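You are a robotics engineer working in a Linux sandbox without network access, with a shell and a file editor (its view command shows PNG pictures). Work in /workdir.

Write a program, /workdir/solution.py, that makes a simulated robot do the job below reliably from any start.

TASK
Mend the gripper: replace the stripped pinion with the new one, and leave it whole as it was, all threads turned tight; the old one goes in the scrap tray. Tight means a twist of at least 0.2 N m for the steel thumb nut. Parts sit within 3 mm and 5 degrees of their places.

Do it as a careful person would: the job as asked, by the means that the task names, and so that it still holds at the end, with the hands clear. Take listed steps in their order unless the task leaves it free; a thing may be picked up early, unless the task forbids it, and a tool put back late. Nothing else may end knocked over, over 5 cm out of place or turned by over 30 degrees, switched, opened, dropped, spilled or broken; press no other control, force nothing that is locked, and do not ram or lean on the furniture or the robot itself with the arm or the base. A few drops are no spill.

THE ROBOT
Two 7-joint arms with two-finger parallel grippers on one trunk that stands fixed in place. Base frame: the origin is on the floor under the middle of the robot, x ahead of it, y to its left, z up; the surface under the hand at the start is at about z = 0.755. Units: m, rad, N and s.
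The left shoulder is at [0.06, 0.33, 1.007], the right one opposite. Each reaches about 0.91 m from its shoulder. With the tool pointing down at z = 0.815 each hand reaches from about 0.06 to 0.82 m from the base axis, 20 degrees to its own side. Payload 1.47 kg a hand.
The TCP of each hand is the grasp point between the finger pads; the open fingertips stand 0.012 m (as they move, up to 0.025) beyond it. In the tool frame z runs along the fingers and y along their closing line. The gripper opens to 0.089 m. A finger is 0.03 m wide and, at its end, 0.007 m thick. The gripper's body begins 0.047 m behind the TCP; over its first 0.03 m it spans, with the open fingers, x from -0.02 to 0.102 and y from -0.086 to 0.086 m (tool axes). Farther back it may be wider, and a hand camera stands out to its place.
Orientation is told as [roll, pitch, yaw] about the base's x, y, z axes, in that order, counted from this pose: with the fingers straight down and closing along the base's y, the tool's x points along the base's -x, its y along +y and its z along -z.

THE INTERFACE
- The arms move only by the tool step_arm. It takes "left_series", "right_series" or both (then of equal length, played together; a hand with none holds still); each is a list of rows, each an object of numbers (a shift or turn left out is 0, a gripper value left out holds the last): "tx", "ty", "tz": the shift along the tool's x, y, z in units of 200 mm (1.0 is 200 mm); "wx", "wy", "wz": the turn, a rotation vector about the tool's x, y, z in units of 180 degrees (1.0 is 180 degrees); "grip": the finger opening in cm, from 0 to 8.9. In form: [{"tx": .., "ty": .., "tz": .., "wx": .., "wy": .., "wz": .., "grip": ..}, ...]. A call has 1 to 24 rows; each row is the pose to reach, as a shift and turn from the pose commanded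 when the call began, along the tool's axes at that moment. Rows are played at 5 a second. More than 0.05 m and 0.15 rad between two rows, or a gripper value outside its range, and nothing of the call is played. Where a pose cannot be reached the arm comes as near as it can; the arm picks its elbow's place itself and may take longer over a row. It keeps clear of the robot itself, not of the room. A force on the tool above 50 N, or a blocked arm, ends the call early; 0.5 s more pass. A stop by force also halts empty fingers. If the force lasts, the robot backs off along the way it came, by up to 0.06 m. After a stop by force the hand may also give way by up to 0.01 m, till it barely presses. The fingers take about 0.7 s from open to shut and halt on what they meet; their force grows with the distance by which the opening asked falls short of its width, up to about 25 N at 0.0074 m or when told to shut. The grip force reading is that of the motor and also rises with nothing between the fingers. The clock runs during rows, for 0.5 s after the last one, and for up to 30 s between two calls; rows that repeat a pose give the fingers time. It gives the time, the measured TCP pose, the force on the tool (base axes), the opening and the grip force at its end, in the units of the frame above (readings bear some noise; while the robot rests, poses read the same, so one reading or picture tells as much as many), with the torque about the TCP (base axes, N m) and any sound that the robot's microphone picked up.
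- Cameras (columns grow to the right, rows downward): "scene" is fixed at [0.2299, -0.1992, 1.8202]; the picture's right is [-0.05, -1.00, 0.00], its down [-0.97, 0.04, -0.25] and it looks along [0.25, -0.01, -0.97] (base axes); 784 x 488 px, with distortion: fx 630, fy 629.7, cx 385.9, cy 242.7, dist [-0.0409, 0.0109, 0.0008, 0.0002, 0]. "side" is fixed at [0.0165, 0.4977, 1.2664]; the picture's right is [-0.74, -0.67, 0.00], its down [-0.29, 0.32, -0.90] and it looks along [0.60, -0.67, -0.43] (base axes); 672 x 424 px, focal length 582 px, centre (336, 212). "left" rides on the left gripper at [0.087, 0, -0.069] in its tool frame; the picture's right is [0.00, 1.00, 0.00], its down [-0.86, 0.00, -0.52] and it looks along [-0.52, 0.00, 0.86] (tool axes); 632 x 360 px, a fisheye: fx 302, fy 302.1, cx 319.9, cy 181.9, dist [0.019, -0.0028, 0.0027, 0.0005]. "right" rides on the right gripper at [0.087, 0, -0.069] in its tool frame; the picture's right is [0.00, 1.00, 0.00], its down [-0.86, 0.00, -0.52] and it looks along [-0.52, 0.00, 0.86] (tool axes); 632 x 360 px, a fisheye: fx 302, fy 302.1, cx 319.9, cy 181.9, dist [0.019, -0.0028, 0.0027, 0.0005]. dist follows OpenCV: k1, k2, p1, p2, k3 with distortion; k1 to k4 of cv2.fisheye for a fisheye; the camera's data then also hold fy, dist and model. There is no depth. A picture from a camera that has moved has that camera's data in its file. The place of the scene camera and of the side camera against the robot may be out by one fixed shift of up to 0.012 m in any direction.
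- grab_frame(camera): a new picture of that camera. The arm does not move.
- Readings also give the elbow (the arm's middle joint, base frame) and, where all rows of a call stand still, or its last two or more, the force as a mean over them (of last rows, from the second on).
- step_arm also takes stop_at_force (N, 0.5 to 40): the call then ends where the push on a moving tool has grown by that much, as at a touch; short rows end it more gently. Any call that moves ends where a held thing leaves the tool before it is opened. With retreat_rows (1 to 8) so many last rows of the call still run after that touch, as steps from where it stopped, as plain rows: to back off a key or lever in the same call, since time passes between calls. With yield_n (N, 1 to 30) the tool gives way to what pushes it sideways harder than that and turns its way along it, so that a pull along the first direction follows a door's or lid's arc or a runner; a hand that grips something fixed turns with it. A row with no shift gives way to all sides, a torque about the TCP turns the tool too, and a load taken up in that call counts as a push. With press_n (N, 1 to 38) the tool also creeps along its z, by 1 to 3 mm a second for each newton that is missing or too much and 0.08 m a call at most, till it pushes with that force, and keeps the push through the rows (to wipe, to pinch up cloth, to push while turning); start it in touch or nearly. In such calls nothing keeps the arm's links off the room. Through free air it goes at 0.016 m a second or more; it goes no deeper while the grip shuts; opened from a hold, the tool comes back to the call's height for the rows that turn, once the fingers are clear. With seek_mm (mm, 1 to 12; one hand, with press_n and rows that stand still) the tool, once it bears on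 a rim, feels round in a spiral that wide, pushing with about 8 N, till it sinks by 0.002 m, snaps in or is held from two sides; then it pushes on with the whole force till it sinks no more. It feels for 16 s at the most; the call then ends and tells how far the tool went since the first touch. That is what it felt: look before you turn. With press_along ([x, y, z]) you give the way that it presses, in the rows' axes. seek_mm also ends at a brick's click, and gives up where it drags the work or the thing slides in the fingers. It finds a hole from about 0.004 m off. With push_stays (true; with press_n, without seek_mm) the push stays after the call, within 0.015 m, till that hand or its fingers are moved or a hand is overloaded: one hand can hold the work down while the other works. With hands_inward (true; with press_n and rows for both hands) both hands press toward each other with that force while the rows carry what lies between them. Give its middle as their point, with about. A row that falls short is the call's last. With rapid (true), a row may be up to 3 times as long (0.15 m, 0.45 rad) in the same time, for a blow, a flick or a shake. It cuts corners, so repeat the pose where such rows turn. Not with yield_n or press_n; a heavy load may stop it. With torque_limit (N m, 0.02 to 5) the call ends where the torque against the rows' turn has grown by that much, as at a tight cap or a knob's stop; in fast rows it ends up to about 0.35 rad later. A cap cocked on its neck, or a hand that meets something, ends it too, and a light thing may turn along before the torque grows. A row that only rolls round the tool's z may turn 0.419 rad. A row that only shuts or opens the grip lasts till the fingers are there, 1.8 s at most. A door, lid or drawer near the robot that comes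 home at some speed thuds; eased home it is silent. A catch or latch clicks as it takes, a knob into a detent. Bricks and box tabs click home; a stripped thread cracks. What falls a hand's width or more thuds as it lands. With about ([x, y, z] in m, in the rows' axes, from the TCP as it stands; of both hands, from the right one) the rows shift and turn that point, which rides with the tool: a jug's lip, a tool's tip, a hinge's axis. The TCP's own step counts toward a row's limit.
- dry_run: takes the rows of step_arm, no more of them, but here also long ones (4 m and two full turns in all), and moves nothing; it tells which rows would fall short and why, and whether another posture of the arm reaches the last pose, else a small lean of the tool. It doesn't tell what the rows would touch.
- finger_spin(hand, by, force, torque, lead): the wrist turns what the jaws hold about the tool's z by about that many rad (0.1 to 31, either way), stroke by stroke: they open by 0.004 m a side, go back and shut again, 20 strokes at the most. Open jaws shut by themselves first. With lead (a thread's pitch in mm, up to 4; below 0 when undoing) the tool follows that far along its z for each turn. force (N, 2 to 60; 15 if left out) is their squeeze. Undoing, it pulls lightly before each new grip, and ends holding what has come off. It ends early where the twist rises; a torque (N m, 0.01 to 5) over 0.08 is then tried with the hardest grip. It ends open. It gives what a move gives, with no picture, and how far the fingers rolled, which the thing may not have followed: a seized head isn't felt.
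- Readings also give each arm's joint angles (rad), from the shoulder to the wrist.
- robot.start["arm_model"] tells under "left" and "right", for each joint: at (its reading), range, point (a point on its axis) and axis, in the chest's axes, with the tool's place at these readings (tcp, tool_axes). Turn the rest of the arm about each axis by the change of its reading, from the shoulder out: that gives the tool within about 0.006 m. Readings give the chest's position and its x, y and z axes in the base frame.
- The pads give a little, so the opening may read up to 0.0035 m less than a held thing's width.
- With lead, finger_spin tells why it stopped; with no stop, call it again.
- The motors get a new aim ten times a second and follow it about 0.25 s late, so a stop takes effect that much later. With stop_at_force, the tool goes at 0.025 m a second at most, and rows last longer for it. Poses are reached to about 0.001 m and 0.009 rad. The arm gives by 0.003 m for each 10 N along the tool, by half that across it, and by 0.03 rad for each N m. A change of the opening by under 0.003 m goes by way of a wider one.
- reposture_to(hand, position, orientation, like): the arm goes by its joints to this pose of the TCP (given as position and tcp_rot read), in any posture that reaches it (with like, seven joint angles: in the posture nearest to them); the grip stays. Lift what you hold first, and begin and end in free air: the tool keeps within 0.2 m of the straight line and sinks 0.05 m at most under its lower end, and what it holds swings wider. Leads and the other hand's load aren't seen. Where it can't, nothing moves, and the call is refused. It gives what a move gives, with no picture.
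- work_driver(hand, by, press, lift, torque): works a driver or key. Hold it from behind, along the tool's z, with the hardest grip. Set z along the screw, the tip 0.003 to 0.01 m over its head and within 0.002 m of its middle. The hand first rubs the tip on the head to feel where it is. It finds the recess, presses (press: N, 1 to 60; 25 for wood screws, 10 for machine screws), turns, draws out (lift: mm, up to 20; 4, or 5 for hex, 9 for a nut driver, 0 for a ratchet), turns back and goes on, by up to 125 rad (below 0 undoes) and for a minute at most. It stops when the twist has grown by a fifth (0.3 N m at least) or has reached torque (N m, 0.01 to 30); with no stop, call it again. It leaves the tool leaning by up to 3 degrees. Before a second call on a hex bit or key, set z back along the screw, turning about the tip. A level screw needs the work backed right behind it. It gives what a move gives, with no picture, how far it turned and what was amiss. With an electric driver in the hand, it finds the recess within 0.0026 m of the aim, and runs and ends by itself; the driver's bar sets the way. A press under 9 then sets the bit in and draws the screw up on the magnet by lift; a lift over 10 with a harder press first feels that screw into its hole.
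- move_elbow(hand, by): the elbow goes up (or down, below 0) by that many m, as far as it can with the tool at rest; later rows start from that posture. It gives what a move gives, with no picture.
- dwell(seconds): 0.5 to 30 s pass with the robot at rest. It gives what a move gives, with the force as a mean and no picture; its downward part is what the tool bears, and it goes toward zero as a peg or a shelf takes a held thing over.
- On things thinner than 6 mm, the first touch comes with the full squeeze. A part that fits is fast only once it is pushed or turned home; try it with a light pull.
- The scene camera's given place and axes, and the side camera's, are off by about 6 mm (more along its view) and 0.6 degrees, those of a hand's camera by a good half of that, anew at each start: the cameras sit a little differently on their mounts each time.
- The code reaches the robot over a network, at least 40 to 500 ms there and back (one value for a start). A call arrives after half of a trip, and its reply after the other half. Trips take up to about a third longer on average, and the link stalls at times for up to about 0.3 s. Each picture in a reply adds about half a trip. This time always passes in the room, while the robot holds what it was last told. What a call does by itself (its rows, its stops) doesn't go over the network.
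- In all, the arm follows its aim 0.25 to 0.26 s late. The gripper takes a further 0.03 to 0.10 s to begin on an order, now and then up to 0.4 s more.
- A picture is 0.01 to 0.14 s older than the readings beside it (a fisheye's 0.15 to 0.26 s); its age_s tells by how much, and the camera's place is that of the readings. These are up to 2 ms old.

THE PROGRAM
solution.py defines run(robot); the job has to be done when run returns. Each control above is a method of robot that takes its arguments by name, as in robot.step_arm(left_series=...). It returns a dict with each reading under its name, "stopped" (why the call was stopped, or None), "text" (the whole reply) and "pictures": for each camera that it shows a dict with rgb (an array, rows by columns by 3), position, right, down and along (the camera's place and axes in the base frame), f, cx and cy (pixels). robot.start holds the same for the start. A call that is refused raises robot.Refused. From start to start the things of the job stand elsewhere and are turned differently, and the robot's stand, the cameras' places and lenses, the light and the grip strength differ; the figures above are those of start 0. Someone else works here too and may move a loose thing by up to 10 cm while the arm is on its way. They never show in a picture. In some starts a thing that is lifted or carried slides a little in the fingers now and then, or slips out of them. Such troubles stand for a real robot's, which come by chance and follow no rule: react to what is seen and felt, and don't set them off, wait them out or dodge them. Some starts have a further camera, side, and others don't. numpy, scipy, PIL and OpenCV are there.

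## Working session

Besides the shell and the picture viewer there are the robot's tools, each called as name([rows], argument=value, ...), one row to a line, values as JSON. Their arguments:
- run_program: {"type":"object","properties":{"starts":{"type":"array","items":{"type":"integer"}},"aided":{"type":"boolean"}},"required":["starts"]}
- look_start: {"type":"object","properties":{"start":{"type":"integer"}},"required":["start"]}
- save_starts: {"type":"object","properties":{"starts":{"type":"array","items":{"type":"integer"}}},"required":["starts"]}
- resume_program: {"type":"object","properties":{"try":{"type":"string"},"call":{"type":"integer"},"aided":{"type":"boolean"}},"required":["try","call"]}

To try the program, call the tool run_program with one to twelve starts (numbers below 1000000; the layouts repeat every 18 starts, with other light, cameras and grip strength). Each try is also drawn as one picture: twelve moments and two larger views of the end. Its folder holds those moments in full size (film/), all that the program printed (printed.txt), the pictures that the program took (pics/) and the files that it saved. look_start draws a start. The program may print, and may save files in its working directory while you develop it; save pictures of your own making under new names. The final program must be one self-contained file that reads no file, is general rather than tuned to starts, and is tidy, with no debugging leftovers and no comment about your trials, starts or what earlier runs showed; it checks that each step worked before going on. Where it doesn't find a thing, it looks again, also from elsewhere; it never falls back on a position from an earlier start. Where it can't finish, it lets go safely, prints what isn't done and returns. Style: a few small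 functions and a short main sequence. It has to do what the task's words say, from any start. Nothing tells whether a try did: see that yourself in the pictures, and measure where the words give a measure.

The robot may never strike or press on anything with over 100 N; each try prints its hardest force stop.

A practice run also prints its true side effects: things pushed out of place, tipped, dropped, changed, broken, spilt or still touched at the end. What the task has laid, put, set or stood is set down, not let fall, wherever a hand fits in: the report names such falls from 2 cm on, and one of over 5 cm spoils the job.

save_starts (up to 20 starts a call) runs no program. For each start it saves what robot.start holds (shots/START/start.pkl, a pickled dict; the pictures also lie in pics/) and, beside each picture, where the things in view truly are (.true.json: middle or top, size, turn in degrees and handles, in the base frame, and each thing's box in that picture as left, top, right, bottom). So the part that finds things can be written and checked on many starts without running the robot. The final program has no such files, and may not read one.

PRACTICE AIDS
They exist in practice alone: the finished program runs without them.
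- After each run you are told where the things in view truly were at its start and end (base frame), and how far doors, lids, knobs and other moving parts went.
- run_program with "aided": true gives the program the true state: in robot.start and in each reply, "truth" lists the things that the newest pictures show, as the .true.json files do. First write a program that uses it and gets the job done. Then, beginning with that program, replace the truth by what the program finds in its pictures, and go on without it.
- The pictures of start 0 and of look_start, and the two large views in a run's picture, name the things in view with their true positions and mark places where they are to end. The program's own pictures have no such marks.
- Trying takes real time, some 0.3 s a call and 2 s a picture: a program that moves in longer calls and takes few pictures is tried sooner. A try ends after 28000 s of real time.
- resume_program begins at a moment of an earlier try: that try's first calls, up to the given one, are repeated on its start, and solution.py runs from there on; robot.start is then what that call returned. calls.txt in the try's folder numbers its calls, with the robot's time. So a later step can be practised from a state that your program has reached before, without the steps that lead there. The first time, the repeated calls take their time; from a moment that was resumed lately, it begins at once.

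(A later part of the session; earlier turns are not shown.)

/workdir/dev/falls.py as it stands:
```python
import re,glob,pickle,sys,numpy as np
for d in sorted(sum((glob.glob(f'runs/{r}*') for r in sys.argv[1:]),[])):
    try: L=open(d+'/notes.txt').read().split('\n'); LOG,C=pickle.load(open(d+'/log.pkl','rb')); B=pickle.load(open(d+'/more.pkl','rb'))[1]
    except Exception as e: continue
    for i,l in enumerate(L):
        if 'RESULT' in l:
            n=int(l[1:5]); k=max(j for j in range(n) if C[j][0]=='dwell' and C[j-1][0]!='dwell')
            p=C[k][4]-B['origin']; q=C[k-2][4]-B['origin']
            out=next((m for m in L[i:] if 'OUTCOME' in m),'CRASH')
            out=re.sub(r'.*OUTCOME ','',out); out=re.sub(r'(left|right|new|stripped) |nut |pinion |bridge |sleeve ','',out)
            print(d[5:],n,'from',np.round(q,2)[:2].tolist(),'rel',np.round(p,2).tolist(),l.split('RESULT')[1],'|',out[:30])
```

run_program(starts=[0,1,2,3,5,6,7,10,11,12,14,16], aided=true)

```text
start 0: the program ran to its end; ended at 2468 s after 1088 calls; force stops 0; side effects: gr nut1 on the floor; picture: runs/036_start0/film.png
truly, at the start (base frame, m): pinion middle [0.458, -0.209, 0.767], turned 110.0 degrees; bronze sleeve middle [0.62, -0.12, 0.845], turned -90.0 degrees; bearing bridge middle [0.62, -0.12, 0.857], turned -90.0 degrees; steel thumb nut middle [0.62, -0.068, 0.869], turned -90.0 degrees; steel thumb nut middle [0.62, -0.172, 0.869], turned -90.0 degrees; stripped pinion middle [0.62, -0.12, 0.827], turned -90.0 degrees; scrap top [0.58, 0.09, 0.759], turned -90.0 degrees; scrap tray middle [0.58, 0.09, 0.769], turned -90.0 degrees
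truly, at the end (base frame, m): pinion middle [0.544, -0.108, 0.769], turned 119.0 degrees; bronze sleeve middle [0.497, -0.015, 0.761], turned -90.0 degrees; bearing bridge middle [0.448, -0.094, 0.759], turned -84.0 degrees; steel thumb nut middle [0.555, -0.088, 0.814], turned 33.0 degrees; steel thumb nut middle [0.281, 0.358, 0.007], turned 69.0 degrees; stripped pinion middle [0.579, 0.092, 0.771], turned -153.0 degrees; scrap top [0.58, 0.09, 0.759], turned -90.0 degrees; scrap tray middle [0.58, 0.09, 0.769], turned -90.0 degrees; gripper leaflet middle [0.766, -0.435, 0.888], turned -93.0 degrees

start 1: the program ran to its end; ended at 2836 s after 1298 calls; force stops 0; side effects: none; picture: runs/036_start1/film.png
truly, at the start (base frame, m): pinion middle [0.56, -0.319, 0.767], turned -78.0 degrees; bronze sleeve middle [0.57, -0.07, 0.845], turned -90.0 degrees; bearing bridge middle [0.57, -0.07, 0.857], turned -90.0 degrees; steel thumb nut middle [0.57, -0.018, 0.869], turned -90.0 degrees; steel thumb nut middle [0.57, -0.122, 0.869], turned -90.0 degrees; stripped pinion middle [0.57, -0.07, 0.827], turned -90.0 degrees; scrap top [0.546, 0.073, 0.763], turned -8.0 degrees; scrap tray middle [0.546, 0.074, 0.773], turned -8.0 degrees; gripper leaflet middle [0.731, -0.365, 0.888], turned -89.0 degrees
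truly, at the end (base frame, m): pinion middle [0.453, -0.054, 0.767], turned -73.0 degrees; bronze sleeve middle [0.423, -0.205, 0.761], turned 18.0 degrees; bearing bridge middle [0.373, -0.073, 0.759], turned -90.0 degrees; steel thumb nut middle [0.504, -0.266, 0.762], turned 57.0 degrees; steel thumb nut middle [0.483, -0.327, 0.762], turned 76.0 degrees; stripped pinion middle [0.509, -0.068, 0.769], turned 3.0 degrees; scrap top [0.537, 0.068, 0.763], turned -6.0 degrees; scrap tray middle [0.537, 0.068, 0.773], turned -6.0 degrees; gripper leaflet middle [0.731, -0.365, 0.888], turned -89.0 degrees

start 2: the program ran to its end; ended at 2917 s after 1229 calls; force stops 0; side effects: none; picture: runs/036_start2/film.png
truly, at the start (base frame, m): pinion middle [0.506, -0.244, 0.767], turned 65.0 degrees; bronze sleeve middle [0.62, -0.02, 0.845], turned -90.0 degrees; bearing bridge middle [0.62, -0.02, 0.857], turned -90.0 degrees; steel thumb nut middle [0.62, 0.032, 0.869], turned -90.0 degrees; steel thumb nut middle [0.62, -0.072, 0.869], turned -90.0 degrees; stripped pinion middle [0.62, -0.02, 0.827], turned -90.0 degrees; scrap top [0.608, 0.127, 0.763], turned 78.0 degrees
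truly, at the end (base frame, m): pinion middle [0.537, -0.026, 0.769], turned -75.0 degrees; bronze sleeve middle [0.474, 0.059, 0.761], turned -179.0 degrees; bearing bridge middle [0.429, -0.209, 0.759], turned 90.0 degrees; steel thumb nut middle [0.53, -0.158, 0.762], turned -74.0 degrees; steel thumb nut middle [0.472, -0.101, 0.762], turned -130.0 degrees; stripped pinion middle [0.438, -0.046, 0.767], turned -60.0 degrees; scrap top [0.617, 0.144, 0.759], turned 80.0 degrees; scrap tray middle [0.617, 0.144, 0.769], turned 80.0 degrees; gripper leaflet middle [0.742, -0.324, 0.888], turned -96.0 degrees

start 3: the simulator could not run this start; take another

start 5: the program ran to its end; ended at 2159 s after 962 calls; force stops 0; side effects: gr nut1 on the floor; gr worn is still touched; picture: runs/036_start5/film.png
truly, at the start (base frame, m): pinion middle [0.51, 0.238, 0.771], turned -94.0 degrees; bronze sleeve middle [0.42, 0.23, 0.845], turned -90.0 degrees; bearing bridge middle [0.42, 0.23, 0.857], turned -90.0 degrees; steel thumb nut middle [0.42, 0.282, 0.869], turned -90.0 degrees; steel thumb nut middle [0.42, 0.178, 0.869], turned -90.0 degrees; stripped pinion middle [0.42, 0.23, 0.827], turned -90.0 degrees; scrap top [0.38, 0.44, 0.759], turned -90.0 degrees; gripper leaflet middle [0.501, -0.081, 0.888], turned -87.0 degrees; scrap tray middle [0.38, 0.44, 0.769], turned -90.0 degrees
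truly, at the end (base frame, m): pinion middle [0.365, 0.221, 0.773], turned 157.0 degrees; bronze sleeve middle [0.362, 0.246, 0.763], turned -116.0 degrees; bearing bridge middle [0.555, 0.451, 0.759], turned -90.0 degrees; steel thumb nut middle [0.346, 0.229, 0.762], turned -80.0 degrees; steel thumb nut middle [0.307, 0.244, 0.007], turned 49.0 degrees; stripped pinion middle [0.166, 0.428, 0.75], turned -18.0 degrees; scrap top [0.38, 0.44, 0.759], turned -90.0 degrees; scrap tray middle [0.38, 0.44, 0.769], turned -90.0 degrees; gripper leaflet middle [0.494, -0.082, 0.888], turned -86.0 degrees

start 6: the program ran to its end; ended at 2177 s after 942 calls; force stops 0; side effects: gr nut0 on the floor; picture: runs/036_start6/film.png
truly, at the start (base frame, m): pinion middle [0.419, -0.191, 0.767], turned 96.0 degrees; bronze sleeve middle [0.52, -0.02, 0.845], turned -90.0 degrees; bearing bridge middle [0.52, -0.02, 0.857], turned -90.0 degrees; steel thumb nut middle [0.52, 0.032, 0.869], turned -90.0 degrees; steel thumb nut middle [0.52, -0.072, 0.869], turned -90.0 degrees; stripped pinion middle [0.52, -0.02, 0.827], turned -90.0 degrees; scrap top [0.48, 0.19, 0.759], turned -90.0 degrees; scrap tray middle [0.48, 0.19, 0.769], turned -90.0 degrees; gripper leaflet middle [0.628, -0.323, 0.888], turned -95.0 degrees
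truly, at the end (base frame, m): pinion middle [0.588, 0.117, 0.767], turned -165.0 degrees; bronze sleeve middle [0.357, -0.09, 0.761], turned -100.0 degrees; bearing bridge middle [0.333, 0.119, 0.759], turned -90.0 degrees; steel thumb nut middle [2.791, -3.753, 0.013], turned -46.0 degrees; steel thumb nut middle [0.39, 0.067, 0.762], turned 45.0 degrees; stripped pinion middle [0.482, 0.196, 0.771], turned -44.0 degrees; scrap top [0.482, 0.191, 0.759], turned -90.0 degrees; scrap tray middle [0.482, 0.191, 0.769], turned -90.0 degrees; milk jug middle [0.885, 0.22, 0.79], turned 100.0 degrees; teaspoon middle [0.895, 0.09, 0.747], turned 8.0 degrees

start 7: the program ran to its end; ended at 3454 s after 1594 calls; force stops 1, the hardest at 50 N; side effects: none; picture: runs/036_start7/film.png
truly, at the start (base frame, m): pinion middle [0.369, -0.2, 0.767], turned 51.0 degrees; bearing bridge middle [0.47, -0.07, 0.857], turned -90.0 degrees; steel thumb nut middle [0.47, -0.018, 0.869], turned -90.0 degrees; steel thumb nut middle [0.47, -0.122, 0.869], turned -90.0 degrees; stripped pinion middle [0.47, -0.07, 0.827], turned -90.0 degrees; scrap top [0.43, 0.14, 0.759], turned -90.0 degrees; scrap tray middle [0.43, 0.14, 0.769], turned -90.0 degrees; gripper leaflet middle [0.605, -0.383, 0.888], turned -93.0 degrees
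truly, at the end (base frame, m): pinion middle [0.63, -0.055, 0.767], turned 170.0 degrees; bronze sleeve middle [0.626, 0.046, 0.761], turned -30.0 degrees; bearing bridge middle [0.294, 0.152, 0.759], turned -90.0 degrees; steel thumb nut middle [0.371, -0.103, 0.762], turned 93.0 degrees; steel thumb nut middle [0.563, 0.058, 0.762], turned -165.0 degrees; stripped pinion middle [0.433, 0.147, 0.771], turned 105.0 degrees; scrap top [0.431, 0.143, 0.759], turned -90.0 degrees; teaspoon middle [0.845, 0.04, 0.747], turned 8.0 degrees; scrap tray middle [0.431, 0.143, 0.769], turned -90.0 degrees; milk jug middle [0.835, 0.17, 0.79], turned 100.0 degrees; gripper leaflet middle [0.605, -0.383, 0.888], turned -93.0 degrees; sponge middle [0.995, 0.04, 0.756]

start 10: the program ran to its end; ended at 2176 s after 1024 calls; force stops 0; side effects: none; picture: runs/036_start10/film.png
truly, at the start (base frame, m): pinion middle [0.445, -0.241, 0.767], turned -167.0 degrees; bearing bridge middle [0.62, 0.03, 0.857], turned -90.0 degrees; steel thumb nut middle [0.62, 0.082, 0.869], turned -90.0 degrees; steel thumb nut middle [0.62, -0.022, 0.869], turned -90.0 degrees; stripped pinion middle [0.62, 0.03, 0.827], turned -90.0 degrees; scrap top [0.604, 0.166, 0.764], turned -11.0 degrees; scrap tray middle [0.604, 0.167, 0.773], turned -11.0 degrees
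truly, at the end (base frame, m): pinion middle [0.53, 0.002, 0.767], turned 166.0 degrees; bronze sleeve middle [0.551, 0.011, 0.761], turned 65.0 degrees; bearing bridge middle [0.612, 0.398, 0.759], turned 90.0 degrees; steel thumb nut middle [0.498, 0.005, 0.762], turned -84.0 degrees; steel thumb nut middle [0.62, 0.295, 0.762], turned -174.0 degrees; stripped pinion middle [0.605, 0.167, 0.775], turned 54.0 degrees; scrap top [0.604, 0.166, 0.763], turned -11.0 degrees; scrap tray middle [0.604, 0.167, 0.773], turned -11.0 degrees; gripper leaflet middle [0.78, -0.288, 0.888], turned -89.0 degrees

start 11: the program ran to its end; ended at 2346 s after 1033 calls; force stops 0; side effects: none; picture: runs/036_start11/film.png
truly, at the start (base frame, m): pinion middle [0.479, -0.259, 0.767], turned 112.0 degrees; bearing bridge middle [0.57, -0.12, 0.857], turned -90.0 degrees; steel thumb nut middle [0.57, -0.068, 0.869], turned -90.0 degrees; steel thumb nut middle [0.57, -0.172, 0.869], turned -90.0 degrees; stripped pinion middle [0.57, -0.12, 0.827], turned -90.0 degrees; scrap top [0.53, 0.09, 0.759], turned -90.0 degrees; scrap tray middle [0.53, 0.09, 0.769], turned -90.0 degrees; gripper leaflet middle [0.668, -0.421, 0.888], turned -89.0 degrees
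truly, at the end (base frame, m): pinion middle [0.394, 0.053, 0.767], turned 79.0 degrees; bronze sleeve middle [0.39, -0.111, 0.761], turned 126.0 degrees; bearing bridge middle [0.413, -0.391, 0.759], turned -90.0 degrees; steel thumb nut middle [0.442, -0.027, 0.762], turned 161.0 degrees; steel thumb nut middle [0.433, -0.205, 0.762], turned 135.0 degrees; stripped pinion middle [0.531, 0.096, 0.771], turned 165.0 degrees; scrap top [0.531, 0.094, 0.759], turned -89.0 degrees; scrap tray middle [0.531, 0.094, 0.769], turned -89.0 degrees

start 12: the program ran to its end; ended at 3597 s after 1608 calls; force stops 1, the hardest at 50 N; side effects: none; picture: runs/036_start12/film.png
truly, at the start (base frame, m): pinion middle [0.503, -0.347, 0.767], turned -11.0 degrees; bronze sleeve middle [0.57, -0.07, 0.845], turned -90.0 degrees; bearing bridge middle [0.57, -0.07, 0.857], turned -90.0 degrees; steel thumb nut middle [0.57, -0.018, 0.869], turned -90.0 degrees; steel thumb nut middle [0.57, -0.122, 0.869], turned -90.0 degrees; stripped pinion middle [0.57, -0.07, 0.827], turned -90.0 degrees; scrap top [0.53, 0.14, 0.759], turned -90.0 degrees; scrap tray middle [0.53, 0.14, 0.769], turned -90.0 degrees; gripper leaflet middle [0.703, -0.386, 0.888], turned -91.0 degrees
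truly, at the end (base frame, m): pinion middle [0.453, -0.063, 0.769], turned 131.0 degrees; bronze sleeve middle [0.378, 0.034, 0.761], turned -96.0 degrees; bearing bridge middle [0.345, -0.093, 0.759], turned -90.0 degrees; steel thumb nut middle [0.478, -0.197, 0.762], turned 150.0 degrees; steel thumb nut middle [0.481, -0.251, 0.762], turned 64.0 degrees; stripped pinion middle [0.53, 0.144, 0.771], turned -105.0 degrees; scrap top [0.53, 0.143, 0.759], turned -90.0 degrees; scrap tray middle [0.53, 0.143, 0.769], turned -90.0 degrees; gripper leaflet middle [0.703, -0.386, 0.888], turned -91.0 degrees

start 14: the simulator could not run this start; take another

start 16: the program ran to its end; ended at 2056 s after 1054 calls; force stops 0; side effects: none; picture: runs/036_start16/film.png
truly, at the start (base frame, m): pinion middle [0.503, -0.114, 0.767], turned -97.0 degrees; bronze sleeve middle [0.52, 0.03, 0.845], turned -90.0 degrees; bearing bridge middle [0.52, 0.03, 0.857], turned -90.0 degrees; steel thumb nut middle [0.52, 0.082, 0.869], turned -90.0 degrees; steel thumb nut middle [0.52, -0.022, 0.869], turned -90.0 degrees; stripped pinion middle [0.52, 0.03, 0.827], turned -90.0 degrees; scrap top [0.48, 0.24, 0.759], turned -90.0 degrees; gripper leaflet middle [0.669, -0.275, 0.888], turned -90.0 degrees; scrap tray middle [0.48, 0.24, 0.769], turned -90.0 degrees
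truly, at the end (base frame, m): pinion middle [0.665, 0.283, 0.767], turned 84.0 degrees; bronze sleeve middle [0.643, 0.193, 0.77], turned -27.0 degrees; bearing bridge middle [0.647, 0.129, 0.759], turned 90.0 degrees; steel thumb nut middle [0.597, 0.266, 0.762], turned -44.0 degrees; steel thumb nut middle [0.427, -0.105, 0.762], turned 135.0 degrees; stripped pinion middle [0.479, 0.244, 0.771], turned -59.0 degrees; scrap top [0.481, 0.24, 0.759], turned -90.0 degrees; scrap tray middle [0.481, 0.24, 0.769], turned -90.0 degrees; milk jug middle [0.885, 0.27, 0.79], turned 100.0 degrees; teaspoon middle [0.895, 0.14, 0.747], turned 8.0 degrees; sponge middle [1.045, 0.14, 0.756]
```

```bash
cd /workdir; cp dev/prog.py solution.py; cp dev/prog.py dev/prog_036.py; python dev/falls.py 036 | cut -c1-150 | sed -E 's/from \[[^]]*\] //'; grep -h "AGAIN" runs/036_*/notes.txt | sed -E 's/.*AGAIN (left nut|right nut|bridge|sleeve|stripped pinion|new pinion) //; s/(left|right|new|stripped) //; s/(nut|pinion|sleeve)/X/' | cut -c1-90 | sort | uniq -c | sort -rn; grep -c Traceback runs/036_*/notes.txt | grep -v ":0"
```

```text
036_start0 76 rel [-0.09, 0.02, 0.11]  left nut [-0.059, 0.025, 0.066] (38.0, 138) | FAILED 139
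036_start0 291 rel [-0.07, -0.02, 0.14]  right nut [-0.34, 0.478, -0.748] (69.0, 180) | FAILED 19
036_start0 347 rel [-0.08, 0.01, 0.12]  bridge [-0.079, -0.006, 0.063] (-83.0, 13) | OK attempts 1 calls 76 tilt 0
036_start0 431 rel [-0.07, -0.07, 0.1]  bridge [-0.093, -0.105, 0.004] (-118.0, 0) | OK attempts 1 calls 84 tilt 0
036_start0 558 rel [-0.09, -0.0, 0.1]  sleeve [-0.092, -0.001, 0.006] (-90.0, 0) | OK attempts 1 calls 64 tilt 0
036_start0 644 rel [-0.08, -0.02, 0.12]  stripped pinion [-0.082, 0.012, 0.014] (87.0, 120) | OK attempts 1 calls 174 tilt 0
036_start0 848 rel [-0.1, -0.02, 0.1]  new pinion [-0.099, 0.001, 0.014] (177.0, 120) | FAILED 221
036_start1 80 rel [-0.08, 0.01, 0.11]  left nut [-0.075, 0.001, 0.007] (-66.0, 180) | OK attempts 1 calls 110 tilt 1
036_start1 198 rel [-0.1, -0.01, 0.09]  left nut [-0.054, -0.058, 0.013] (100.0, 90) | OK attempts 3 calls 190 tilt 1
036_start1 445 rel [-0.08, -0.01, 0.12]  right nut [-0.105, 0.044, 0.007] (-42.0, 180) | OK attempts 1 calls 109 tilt 0
036_start1 577 rel [0.01, 0.14, 0.15]  bridge [0.013, 0.144, 0.036] (-72.0, 4) | OK attempts 1 calls 82 tilt 0
036_start1 667 rel [-0.06, -0.06, 0.11]  bridge [-0.076, -0.102, 0.004] (-65.0, 0) | OK attempts 1 calls 80 tilt 0
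036_start1 786 rel [-0.07, -0.01, 0.11]  sleeve [-0.071, 0.002, 0.008] (-138.0, 90) | OK attempts 1 calls 96 tilt 18
036_start1 905 rel [-0.07, -0.01, 0.11]  stripped pinion [-0.064, -0.005, 0.014] (24.0, 120) | FAILED 165
036_start1 1118 rel [-0.1, 0.0, 0.1]  new pinion [-0.099, 0.023, 0.012] (-72.0, 0) | FAILED 160
036_start10 88 rel [-0.07, -0.01, 0.12]  left nut [-0.078, -0.012, 0.013] (-49.0, 90) | FAILED 96
036_start10 265 rel [-0.1, -0.01, 0.1]  right nut [-0.092, 0.011, 0.007] (80.0, 0) | OK attempts 1 calls 57 tilt 0
036_start10 348 rel [-0.08, -0.08, 0.11]  bridge [-0.118, -0.098, 0.004] (-42.0, 180) | OK attempts 1 calls 78 tilt 18
036_start10 434 rel [-0.07, 0.08, 0.11]  bridge [-0.075, 0.083, 0.048] (-78.0, 169) | OK attempts 1 calls 77 tilt 18
036_start10 549 rel [-0.1, 0.01, 0.1]  sleeve [-0.07, -0.019, 0.006] (64.0, 0) | FAILED 57
036_start10 643 rel [-0.09, -0.01, 0.12]  stripped pinion [-0.086, 0.01, 0.014] (82.0, 120) | OK attempts 1 calls 204 tilt 0
036_start10 876 rel [-0.09, 0.01, 0.1]  new pinion [-0.09, -0.028, 0.012] (166.0, 180) | FAILED 127
036_start11 76 rel [-0.1, -0.01, 0.1]  left nut [-0.13, 0.023, 0.007] (34.0, 180) | OK attempts 1 calls 63 tilt 1
036_start11 147 rel [-0.1, 0.01, 0.09]  left nut [-0.096, -0.001, 0.007] (156.0, 180) | OK attempts 1 calls 92 tilt 0
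036_start11 293 rel [-0.08, 0.01, 0.12]  right nut [-0.209, -0.094, 0.013] (32.0, 90) | OK attempts 1 calls 72 tilt 0
036_start11 389 rel [-0.01, 0.14, 0.16]  bridge [-0.007, 0.137, 0.03] (-73.0, 16) | OK attempts 1 calls 81 tilt 0
036_start11 478 rel [-0.06, 0.13, 0.08]  bridge [-0.051, 0.122, 0.024] (-137.0, 20) | OK attempts 2 calls 140 tilt 0
036_start11 659 rel [-0.08, -0.02, 0.1]  sleeve [-0.083, -0.066, 0.006] (-91.0, 0) | OK attempts 1 calls 66 tilt 0
036_start11 763 rel [-0.07, 0.02, 0.12]  stripped pinion [-0.06, -0.006, 0.016] (163.0, 16) | OK attempts 1 calls 109 tilt 0
036_start11 901 rel [-0.1, -0.01, 0.1]  new pinion [-0.102, -0.002, 0.012] (-131.0, 180) | OK attempts 3 calls 128 tilt 0
036_start12 75 rel [-0.07, 0.0, 0.14]  left nut [-0.184, 0.009, 0.007] (-12.0, 0) | OK attempts 1 calls 42 tilt 0
036_start12 125 rel [-0.09, -0.0, 0.09]  left nut [-0.15, -0.011, 0.007] (79.0, 180) | OK attempts 2 calls 158 tilt 1
036_start12 341 rel [-0.08, -0.02, 0.11]  right nut [-0.085, -0.023, 0.059] (107.0, 0) | OK attempts 2 calls 169 tilt 1
036_start12 533 rel [-0.05, 0.12, 0.1]  bridge [-0.074, 0.097, 0.02] (-122.0, 14) | OK attempts 3 calls 191 tilt 0
036_start12 732 rel [-0.1, -0.06, 0.09]  bridge [-0.098, -0.078, 0.034] (-126.0, 27) | OK attempts 1 calls 80 tilt 0
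036_start12 854 rel [-0.1, -0.0, 0.1]  sleeve [-0.097, -0.0, 0.006] (-95.0, 0) | OK attempts 1 calls 67 tilt 0
036_start12 946 rel [-0.07, -0.02, 0.12]  stripped pinion [-0.069, -0.001, 0.012] (91.0, 180) | OK attempts 1 calls 166 tilt 0
036_start12 1144 rel [-0.08, -0.01, 0.1]  new pinion [-0.109, -0.011, 0.014] (71.0, 120) | FAILED 445
036_start16 87 rel [-0.1, -0.0, 0.1]  left nut [-0.099, -0.004, 0.007] (25.0, 0) | OK attempts 1 calls 64 tilt 1
036_start16 159 rel [-0.08, 0.01, 0.12]  left nut [-0.1, -0.014, 0.007] (60.0, 180) | OK attempts 3 calls 175 tilt 0
036_start16 406 rel [-0.08, -0.01, 0.12]  right nut [-0.204, 0.008, 0.013] (148.0, 90) | OK attempts 1 calls 67 tilt 0
036_start16 498 rel [-0.09, 0.2, 0.08]  bridge [-0.088, 0.205, 0.032] (-75.0, 0) | OK attempts 1 calls 85 tilt 0
036_start16 591 rel [-0.06, -0.07, 0.11]  bridge [-0.088, -0.101, 0.004] (-178.0, 180) | OK attempts 1 calls 81 tilt 18
036_start16 713 rel [-0.1, 0.01, 0.09]  sleeve [-0.1, 0.007, 0.006] (-90.0, 0) | OK attempts 1 calls 58 tilt 0
036_start16 800 rel [-0.09, -0.02, 0.12]  stripped pinion [-0.084, 0.001, 0.014] (83.0, 120) | OK attempts 2 calls 99 tilt 0
036_start16 969 rel [-0.07, 0.01, 0.12]  new pinion [-0.177, 0.067, 0.014] (27.0, 120) | OK attempts 1 calls 81 tilt 0
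036_start2 82 rel [-0.08, 0.01, 0.11]  left nut [-0.081, 0.006, 0.007] (103.0, 0) | OK attempts 3 calls 135 tilt 1
036_start2 225 rel [-0.07, 0.0, 0.1]  left nut [-0.159, 0.004, 0.007] (167.0, 180) | OK attempts 1 calls 101 tilt 1
036_start2 389 rel [-0.07, 0.01, 0.13]  right nut [-0.107, -0.005, 0.013] (56.0, 90) | OK attempts 1 calls 96 tilt 1
036_start2 511 rel [-0.03, 0.13, 0.15]  bridge [0.004, 0.149, 0.022] (-72.0, 92) | OK attempts 1 calls 92 tilt 0
036_start2 611 rel [-0.07, 0.05, 0.1]  bridge [-0.078, 0.082, 0.022] (0.0, 33) | OK attempts 1 calls 85 tilt 0
036_start2 738 rel [-0.07, -0.01, 0.11]  sleeve [-0.075, -0.009, 0.006] (-88.0, 0) | OK attempts 1 calls 63 tilt 0
036_start2 826 rel [-0.09, -0.01, 0.12]  stripped pinion [-0.113, 0.016, 0.016] (156.0, 107) | FAILED 248
036_start2 1122 rel [-0.09, -0.02, 0.09]  new pinion [-0.069, 0.004, 0.014] (-116.0, 120) | OK attempts 1 calls 103 tilt 1
036_start5 85 rel [-0.07, 0.02, 0.13]  left nut [-0.073, -0.001, 0.007] (-80.0, 180) | FAILED 50
036_start5 222 rel [-0.09, -0.02, 0.1]  right nut [-0.113, 0.014, -0.748] (49.0, 180) | FAILED 18
036_start5 280 rel [-0.09, 0.16, 0.08]  bridge [-0.088, 0.159, 0.032] (-91.0, 0) | OK attempts 1 calls 84 tilt 0
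036_start5 372 rel [0.01, 0.16, 0.08]  bridge [0.009, 0.159, 0.032] (78.0, 0) | OK attempts 1 calls 83 tilt 0
036_start5 499 rel [-0.07, 0.01, 0.12]  sleeve [-0.058, 0.016, 0.008] (-116.0, 90) | FAILED 79
036_start5 615 rel [-0.08, -0.02, 0.11]  stripped pinion [-0.255, 0.199, -0.004] (-27.0, 35) | FAILED 74
036_start5 765 rel [-0.07, 0.0, 0.15]  new pinion [-0.055, -0.009, 0.018] (157.0, 112) | FAILED 178
036_start6 78 rel [-0.07, 0.01, 0.14]  left nut [2.157, -3.59, -0.742] (127.0, 90) | FAILED 29
036_start6 182 rel [-0.09, -0.0, 0.11]  right nut [-0.091, -0.001, 0.007] (45.0, 0) | OK attempts 1 calls 65 tilt 0
036_start6 271 rel [-0.03, 0.16, 0.16]  bridge [-0.029, 0.187, 0.023] (-114.0, 167) | OK attempts 2 calls 114 tilt 1
036_start6 393 rel [-0.07, -0.07, 0.11]  bridge [-0.071, -0.095, 0.004] (-25.0, 0) | OK attempts 1 calls 75 tilt 0
036_start6 509 rel [-0.09, 0.02, 0.11]  sleeve [-0.088, -0.112, 0.006] (58.0, 180) | OK attempts 1 calls 41 tilt 18
036_start6 575 rel [-0.07, -0.02, 0.12]  stripped pinion [-0.109, 0.008, 0.018] (120.0, 90) | OK attempts 1 calls 169 tilt 0
036_start6 775 rel [-0.09, 0.01, 0.1]  new pinion [-0.095, -0.001, 0.012] (110.0, 0) | OK attempts 3 calls 163 tilt 0
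036_start7 75 rel [-0.09, 0.02, 0.11]  left nut [-0.122, -0.027, 0.007] (-94.0, 0) | OK attempts 1 calls 71 tilt 0
036_start7 154 rel [-0.07, -0.01, 0.11]  left nut [-0.098, -0.031, 0.007] (88.0, 0) | FAILED 148
036_start7 377 rel [-0.09, 0.01, 0.11]  right nut [-0.069, 0.031, 0.007] (16.0, 180) | OK attempts 2 calls 229 tilt 1
036_start7 632 rel [-0.07, -0.06, 0.14]  bridge [-0.053, -0.121, 0.004] (-80.0, 0) | OK attempts 1 calls 78 tilt 0
036_start7 718 rel [-0.08, 0.06, 0.09]  bridge [-0.093, 0.089, 0.004] (-135.0, 0) | OK attempts 1 calls 82 tilt 0
036_start7 840 rel [-0.07, -0.02, 0.11]  sleeve [-0.07, -0.009, 0.008] (-145.0, 90) | OK attempts 4 calls 354 tilt 1
036_start7 1217 rel [-0.08, -0.01, 0.12]  stripped pinion [-0.078, -0.003, 0.014] (90.0, 120) | OK attempts 4 calls 241 tilt 0
036_start7 1488 rel [-0.08, 0.01, 0.11]  new pinion [-0.071, 0.008, 0.014] (175.0, 120) | OK attempts 1 calls 102 tilt 0
     40 the fingers cannot get at the X
     22 the fingers do not bear on the X
      7 the fingers met something at the X
      7 the X did not come up with the hand
      6 the hand fell short
      6 the X is not to be seen
      2 the fingers missed the X
      2 the bridge did not come to stand
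      1 the hand was stopped in row 7 (right hand): the held thing left the tool; the commanded po
      1 the hand was stopped in row 6 (right hand): the held thing left the tool; the commanded po
      1 the hand was stopped in row 5 (right hand): the held thing left the tool; the commanded po
      1 the hand was stopped in row 18 (left hand): the held thing left the tool; the commanded po
      1 the hand could not lean
      1 the fingers missed the bridge
      1 the X is not held as it should be
      1 the X does not stay upright
```

```bash
cd /workdir; ls; ls dev | head -80; cmp dev/prog.py solution.py && echo same; grep -n "STOP" runs/036_start7/notes.txt | head -20; grep -n "STOP" runs/036_start12/notes.txt | head -20
```

```text
__pycache__
dev
pics
runs
shots
solution.py
start0
view
base.py
c1.py
c2.py
cal.pkl
calls.py
cam.py
data.py
drag1.py
drop.py
drop2.py
drop3.py
drop4.py
e1.py
e2.py
e3.py
e4.py
e5.py
e6.py
e7.py
e8.py
ev1.py
ev10.py
ev11.py
ev12.py
ev13.py
ev14.py
ev15.py
ev16.py
ev17.py
ev18.py
ev19.py
ev2.py
ev20.py
ev21.py
ev3.py
ev4.py
ev5.py
ev6.py
ev7.py
ev8.py
ev9.py
events.py
falls.py
fp.py
grips.py
hand.py
jaw.py
jaw2.py
job0.py
lean.py
m.py
maps.py
mont.py
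posture.py
prog.py
prog_027.py
prog_029.py
prog_031.py
prog_032.py
prog_034.py
prog_036.py
seg.sh
short.py
show.py
sol_025.py
sol_027.py
spy.py
strays.pkl
strays.py
t1.py
t2.py
t3.py
t4.py
t5.py
t6.py
t7.py
tb.sh
tr.py
v.py
v_old.py
same
19:[  24   46.4]     STOP [0.4703, -0.0485, 0.8866] stopped in row 4 (right hand): the force on the tool changed by as much as was asked; the commanded pose now l
115:[ 120  275.8]           STOP [0.5672, 0.1053, 0.7944] stopped in row 7 (right hand): the force on the tool changed by as much as was asked; the commanded pose now l
392:[ 409  838.4]         STOP [0.4001, -0.0104, 0.791] stopped in row 21 (right hand): the force on the tool changed by as much as was asked; the commanded pose now 
393:[ 410  840.4]         STOP [0.3995, -0.0082, 0.7903] stopped in row 7 (right hand): the force on the tool passed its limit at 50 N (the readings are from after the
438:[ 454  925.3]           STOP [0.4016, -0.2813, 0.7785] stopped in row 13 (right hand): the force on the tool changed by as much as was asked; the commanded pose now 
463:[ 482  988.5]           STOP [0.4067, -0.3332, 0.7784] stopped in row 13 (right hand): the force on the tool changed by as much as was asked; the commanded pose now 
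488:[ 504 1033.7]           STOP [0.4018, -0.3853, 0.7799] stopped in row 13 (right hand): the force on the tool changed by as much as was asked; the commanded pose now 
534:[ 552 1118.8]           STOP [0.354, -0.2799, 0.7784] stopped in row 13 (right hand): the force on the tool changed by as much as was asked; the commanded pose now 
559:[ 579 1172.0]           STOP [0.2775, 0.0511, 0.7785] stopped in row 14 (right hand): the force on the tool changed by as much as was asked; the commanded pose now 
604:[ 607 1220.7]     STOP [0.5631, 0.0574, 0.7822] stopped in row 8 (right hand): the force on the tool changed by as much as was asked; the commanded pose now l
696:[ 685 1374.5]           STOP [0.2866, -0.0696, 0.781] stopped in row 11 (right hand): the force on the tool changed by as much as was asked; the commanded pose now 
802:[ 778 1549.5]           STOP [0.6306, -0.0007, 0.7813] stopped in row 11 (right hand): the force on the tool changed by as much as was asked; the commanded pose now 
839:[ 801 1589.0]     STOP [0.2939, 0.1526, 0.7816] stopped in row 8 (right hand): the force on the tool changed by as much as was asked; the commanded pose now l
908:[ 870 1703.7]         STOP [0.4001, -0.0719, 0.7956] stopped in row 20 (right hand): the force on the tool changed by as much as was asked; the commanded pose now 
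946:[ 912 1824.6]         STOP [0.3948, -0.0716, 0.7956] stopped in row 20 (right hand): the force on the tool changed by as much as was asked; the commanded pose now 
984:[ 950 1918.0]         STOP [0.3623, -0.0715, 0.7955] stopped in row 19 (right hand): the force on the tool changed by as much as was asked; the commanded pose now 
1023:[ 991 2031.0]         STOP [0.3494, -0.0869, 0.8011] stopped in row 7 (right hand): the force on the tool changed by as much as was asked; the commanded pose now l
1051:[1008 2078.8]         STOP [0.3425, -0.0798, 0.7954] stopped in row 19 (right hand): the force on the tool changed by as much as was asked; the commanded pose now 
1052:[1009 2080.1]         STOP [0.343, -0.0793, 0.7956] stopped in row 3 (right hand): the force on the tool changed by as much as was asked; the commanded pose now l
1091:[1048 2174.1]         STOP [0.3505, -0.0855, 0.7862] stopped in row 12 (right hand): the force on the tool changed by as much as was asked; the commanded pose now 
19:[  24   45.9]     STOP [0.5702, -0.0505, 0.8864] stopped in row 3 (right hand): the force on the tool changed by as much as was asked; the commanded pose now l
165:[ 165  330.1]           STOP [0.4061, -0.1386, 0.7793] stopped in row 13 (right hand): the force on the tool changed by as much as was asked; the commanded pose now 
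189:[ 187  374.4]             STOP [0.3814, -0.0948, 0.8108] stopped in row 6 (right hand): the held thing left the tool; the commanded pose is now the measured one
241:[ 230  453.9]           STOP [0.386, -0.0956, 0.7784] stopped in row 13 (right hand): the force on the tool changed by as much as was asked; the commanded pose now 
266:[ 257  507.1]           STOP [0.3805, 0.041, 0.7782] stopped in row 12 (right hand): the force on the tool changed by as much as was asked; the commanded pose now 
302:[ 284  554.8]     STOP [0.4786, -0.1955, 0.782] stopped in row 7 (right hand): the force on the tool changed by as much as was asked; the commanded pose now l
433:[ 432  867.2]         STOP [0.4886, -0.0693, 0.7932] stopped in row 21 (right hand): the force on the tool changed by as much as was asked; the commanded pose now 
457:[ 456  923.4]           STOP [0.4006, -0.2235, 0.7784] stopped in row 12 (right hand): the force on the tool changed by as much as was asked; the commanded pose now 
482:[ 483  978.8]           STOP [0.4954, -0.417, 0.7785] stopped in row 13 (right hand): the force on the tool changed by as much as was asked; the commanded pose now 
518:[ 511 1019.8]     STOP [0.481, -0.2523, 0.7821] stopped in row 8 (right hand): the force on the tool changed by as much as was asked; the commanded pose now l
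609:[ 585 1179.2]             STOP [0.4974, 0.0287, 0.9194] stopped in row 7 (right hand): the held thing left the tool; the commanded pose is now the measured one
680:[ 637 1302.3]         STOP [0.4854, 0.0061, 0.7884] stopped in row 1 (right hand): the force on the tool passed its limit at 50 N (the readings are from after the
757:[ 695 1429.4]           STOP [0.4232, -0.3227, 0.7807] stopped in row 12 (right hand): the force on the tool changed by as much as was asked; the commanded pose now 
862:[ 788 1631.8]           STOP [0.3932, 0.1436, 0.7935] stopped in row 8 (right hand): the force on the tool changed by as much as was asked; the commanded pose now l
899:[ 813 1672.8]     STOP [0.3447, -0.0944, 0.7806] stopped in row 8 (right hand): the force on the tool changed by as much as was asked; the commanded pose now l
980:[ 894 1838.8]           STOP [0.4469, 0.0256, 0.7805] stopped in row 10 (right hand): the force on the tool changed by as much as was asked; the commanded pose now 
1015:[ 921 1887.4]       STOP [0.4137, -0.0013, 0.7961] stopped in row 6 (right hand): the held thing left the tool; the commanded pose is now the measured one
1086:[ 985 2049.9]         STOP [0.5, -0.0711, 0.8033] stopped in row 20 (right hand): the force on the tool changed by as much as was asked; the commanded pose now 
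1104:[1003 2117.4]         STOP [0.4312, -0.0714, 0.8034] stopped in row 21 (right hand): the force on the tool changed by as much as was asked; the commanded pose now 
1128:[1029 2198.7]           STOP [0.4029, -0.2698, 0.7839] stopped in row 13 (right hand): the force on the tool changed by as much as was asked; the commanded pose now 
```

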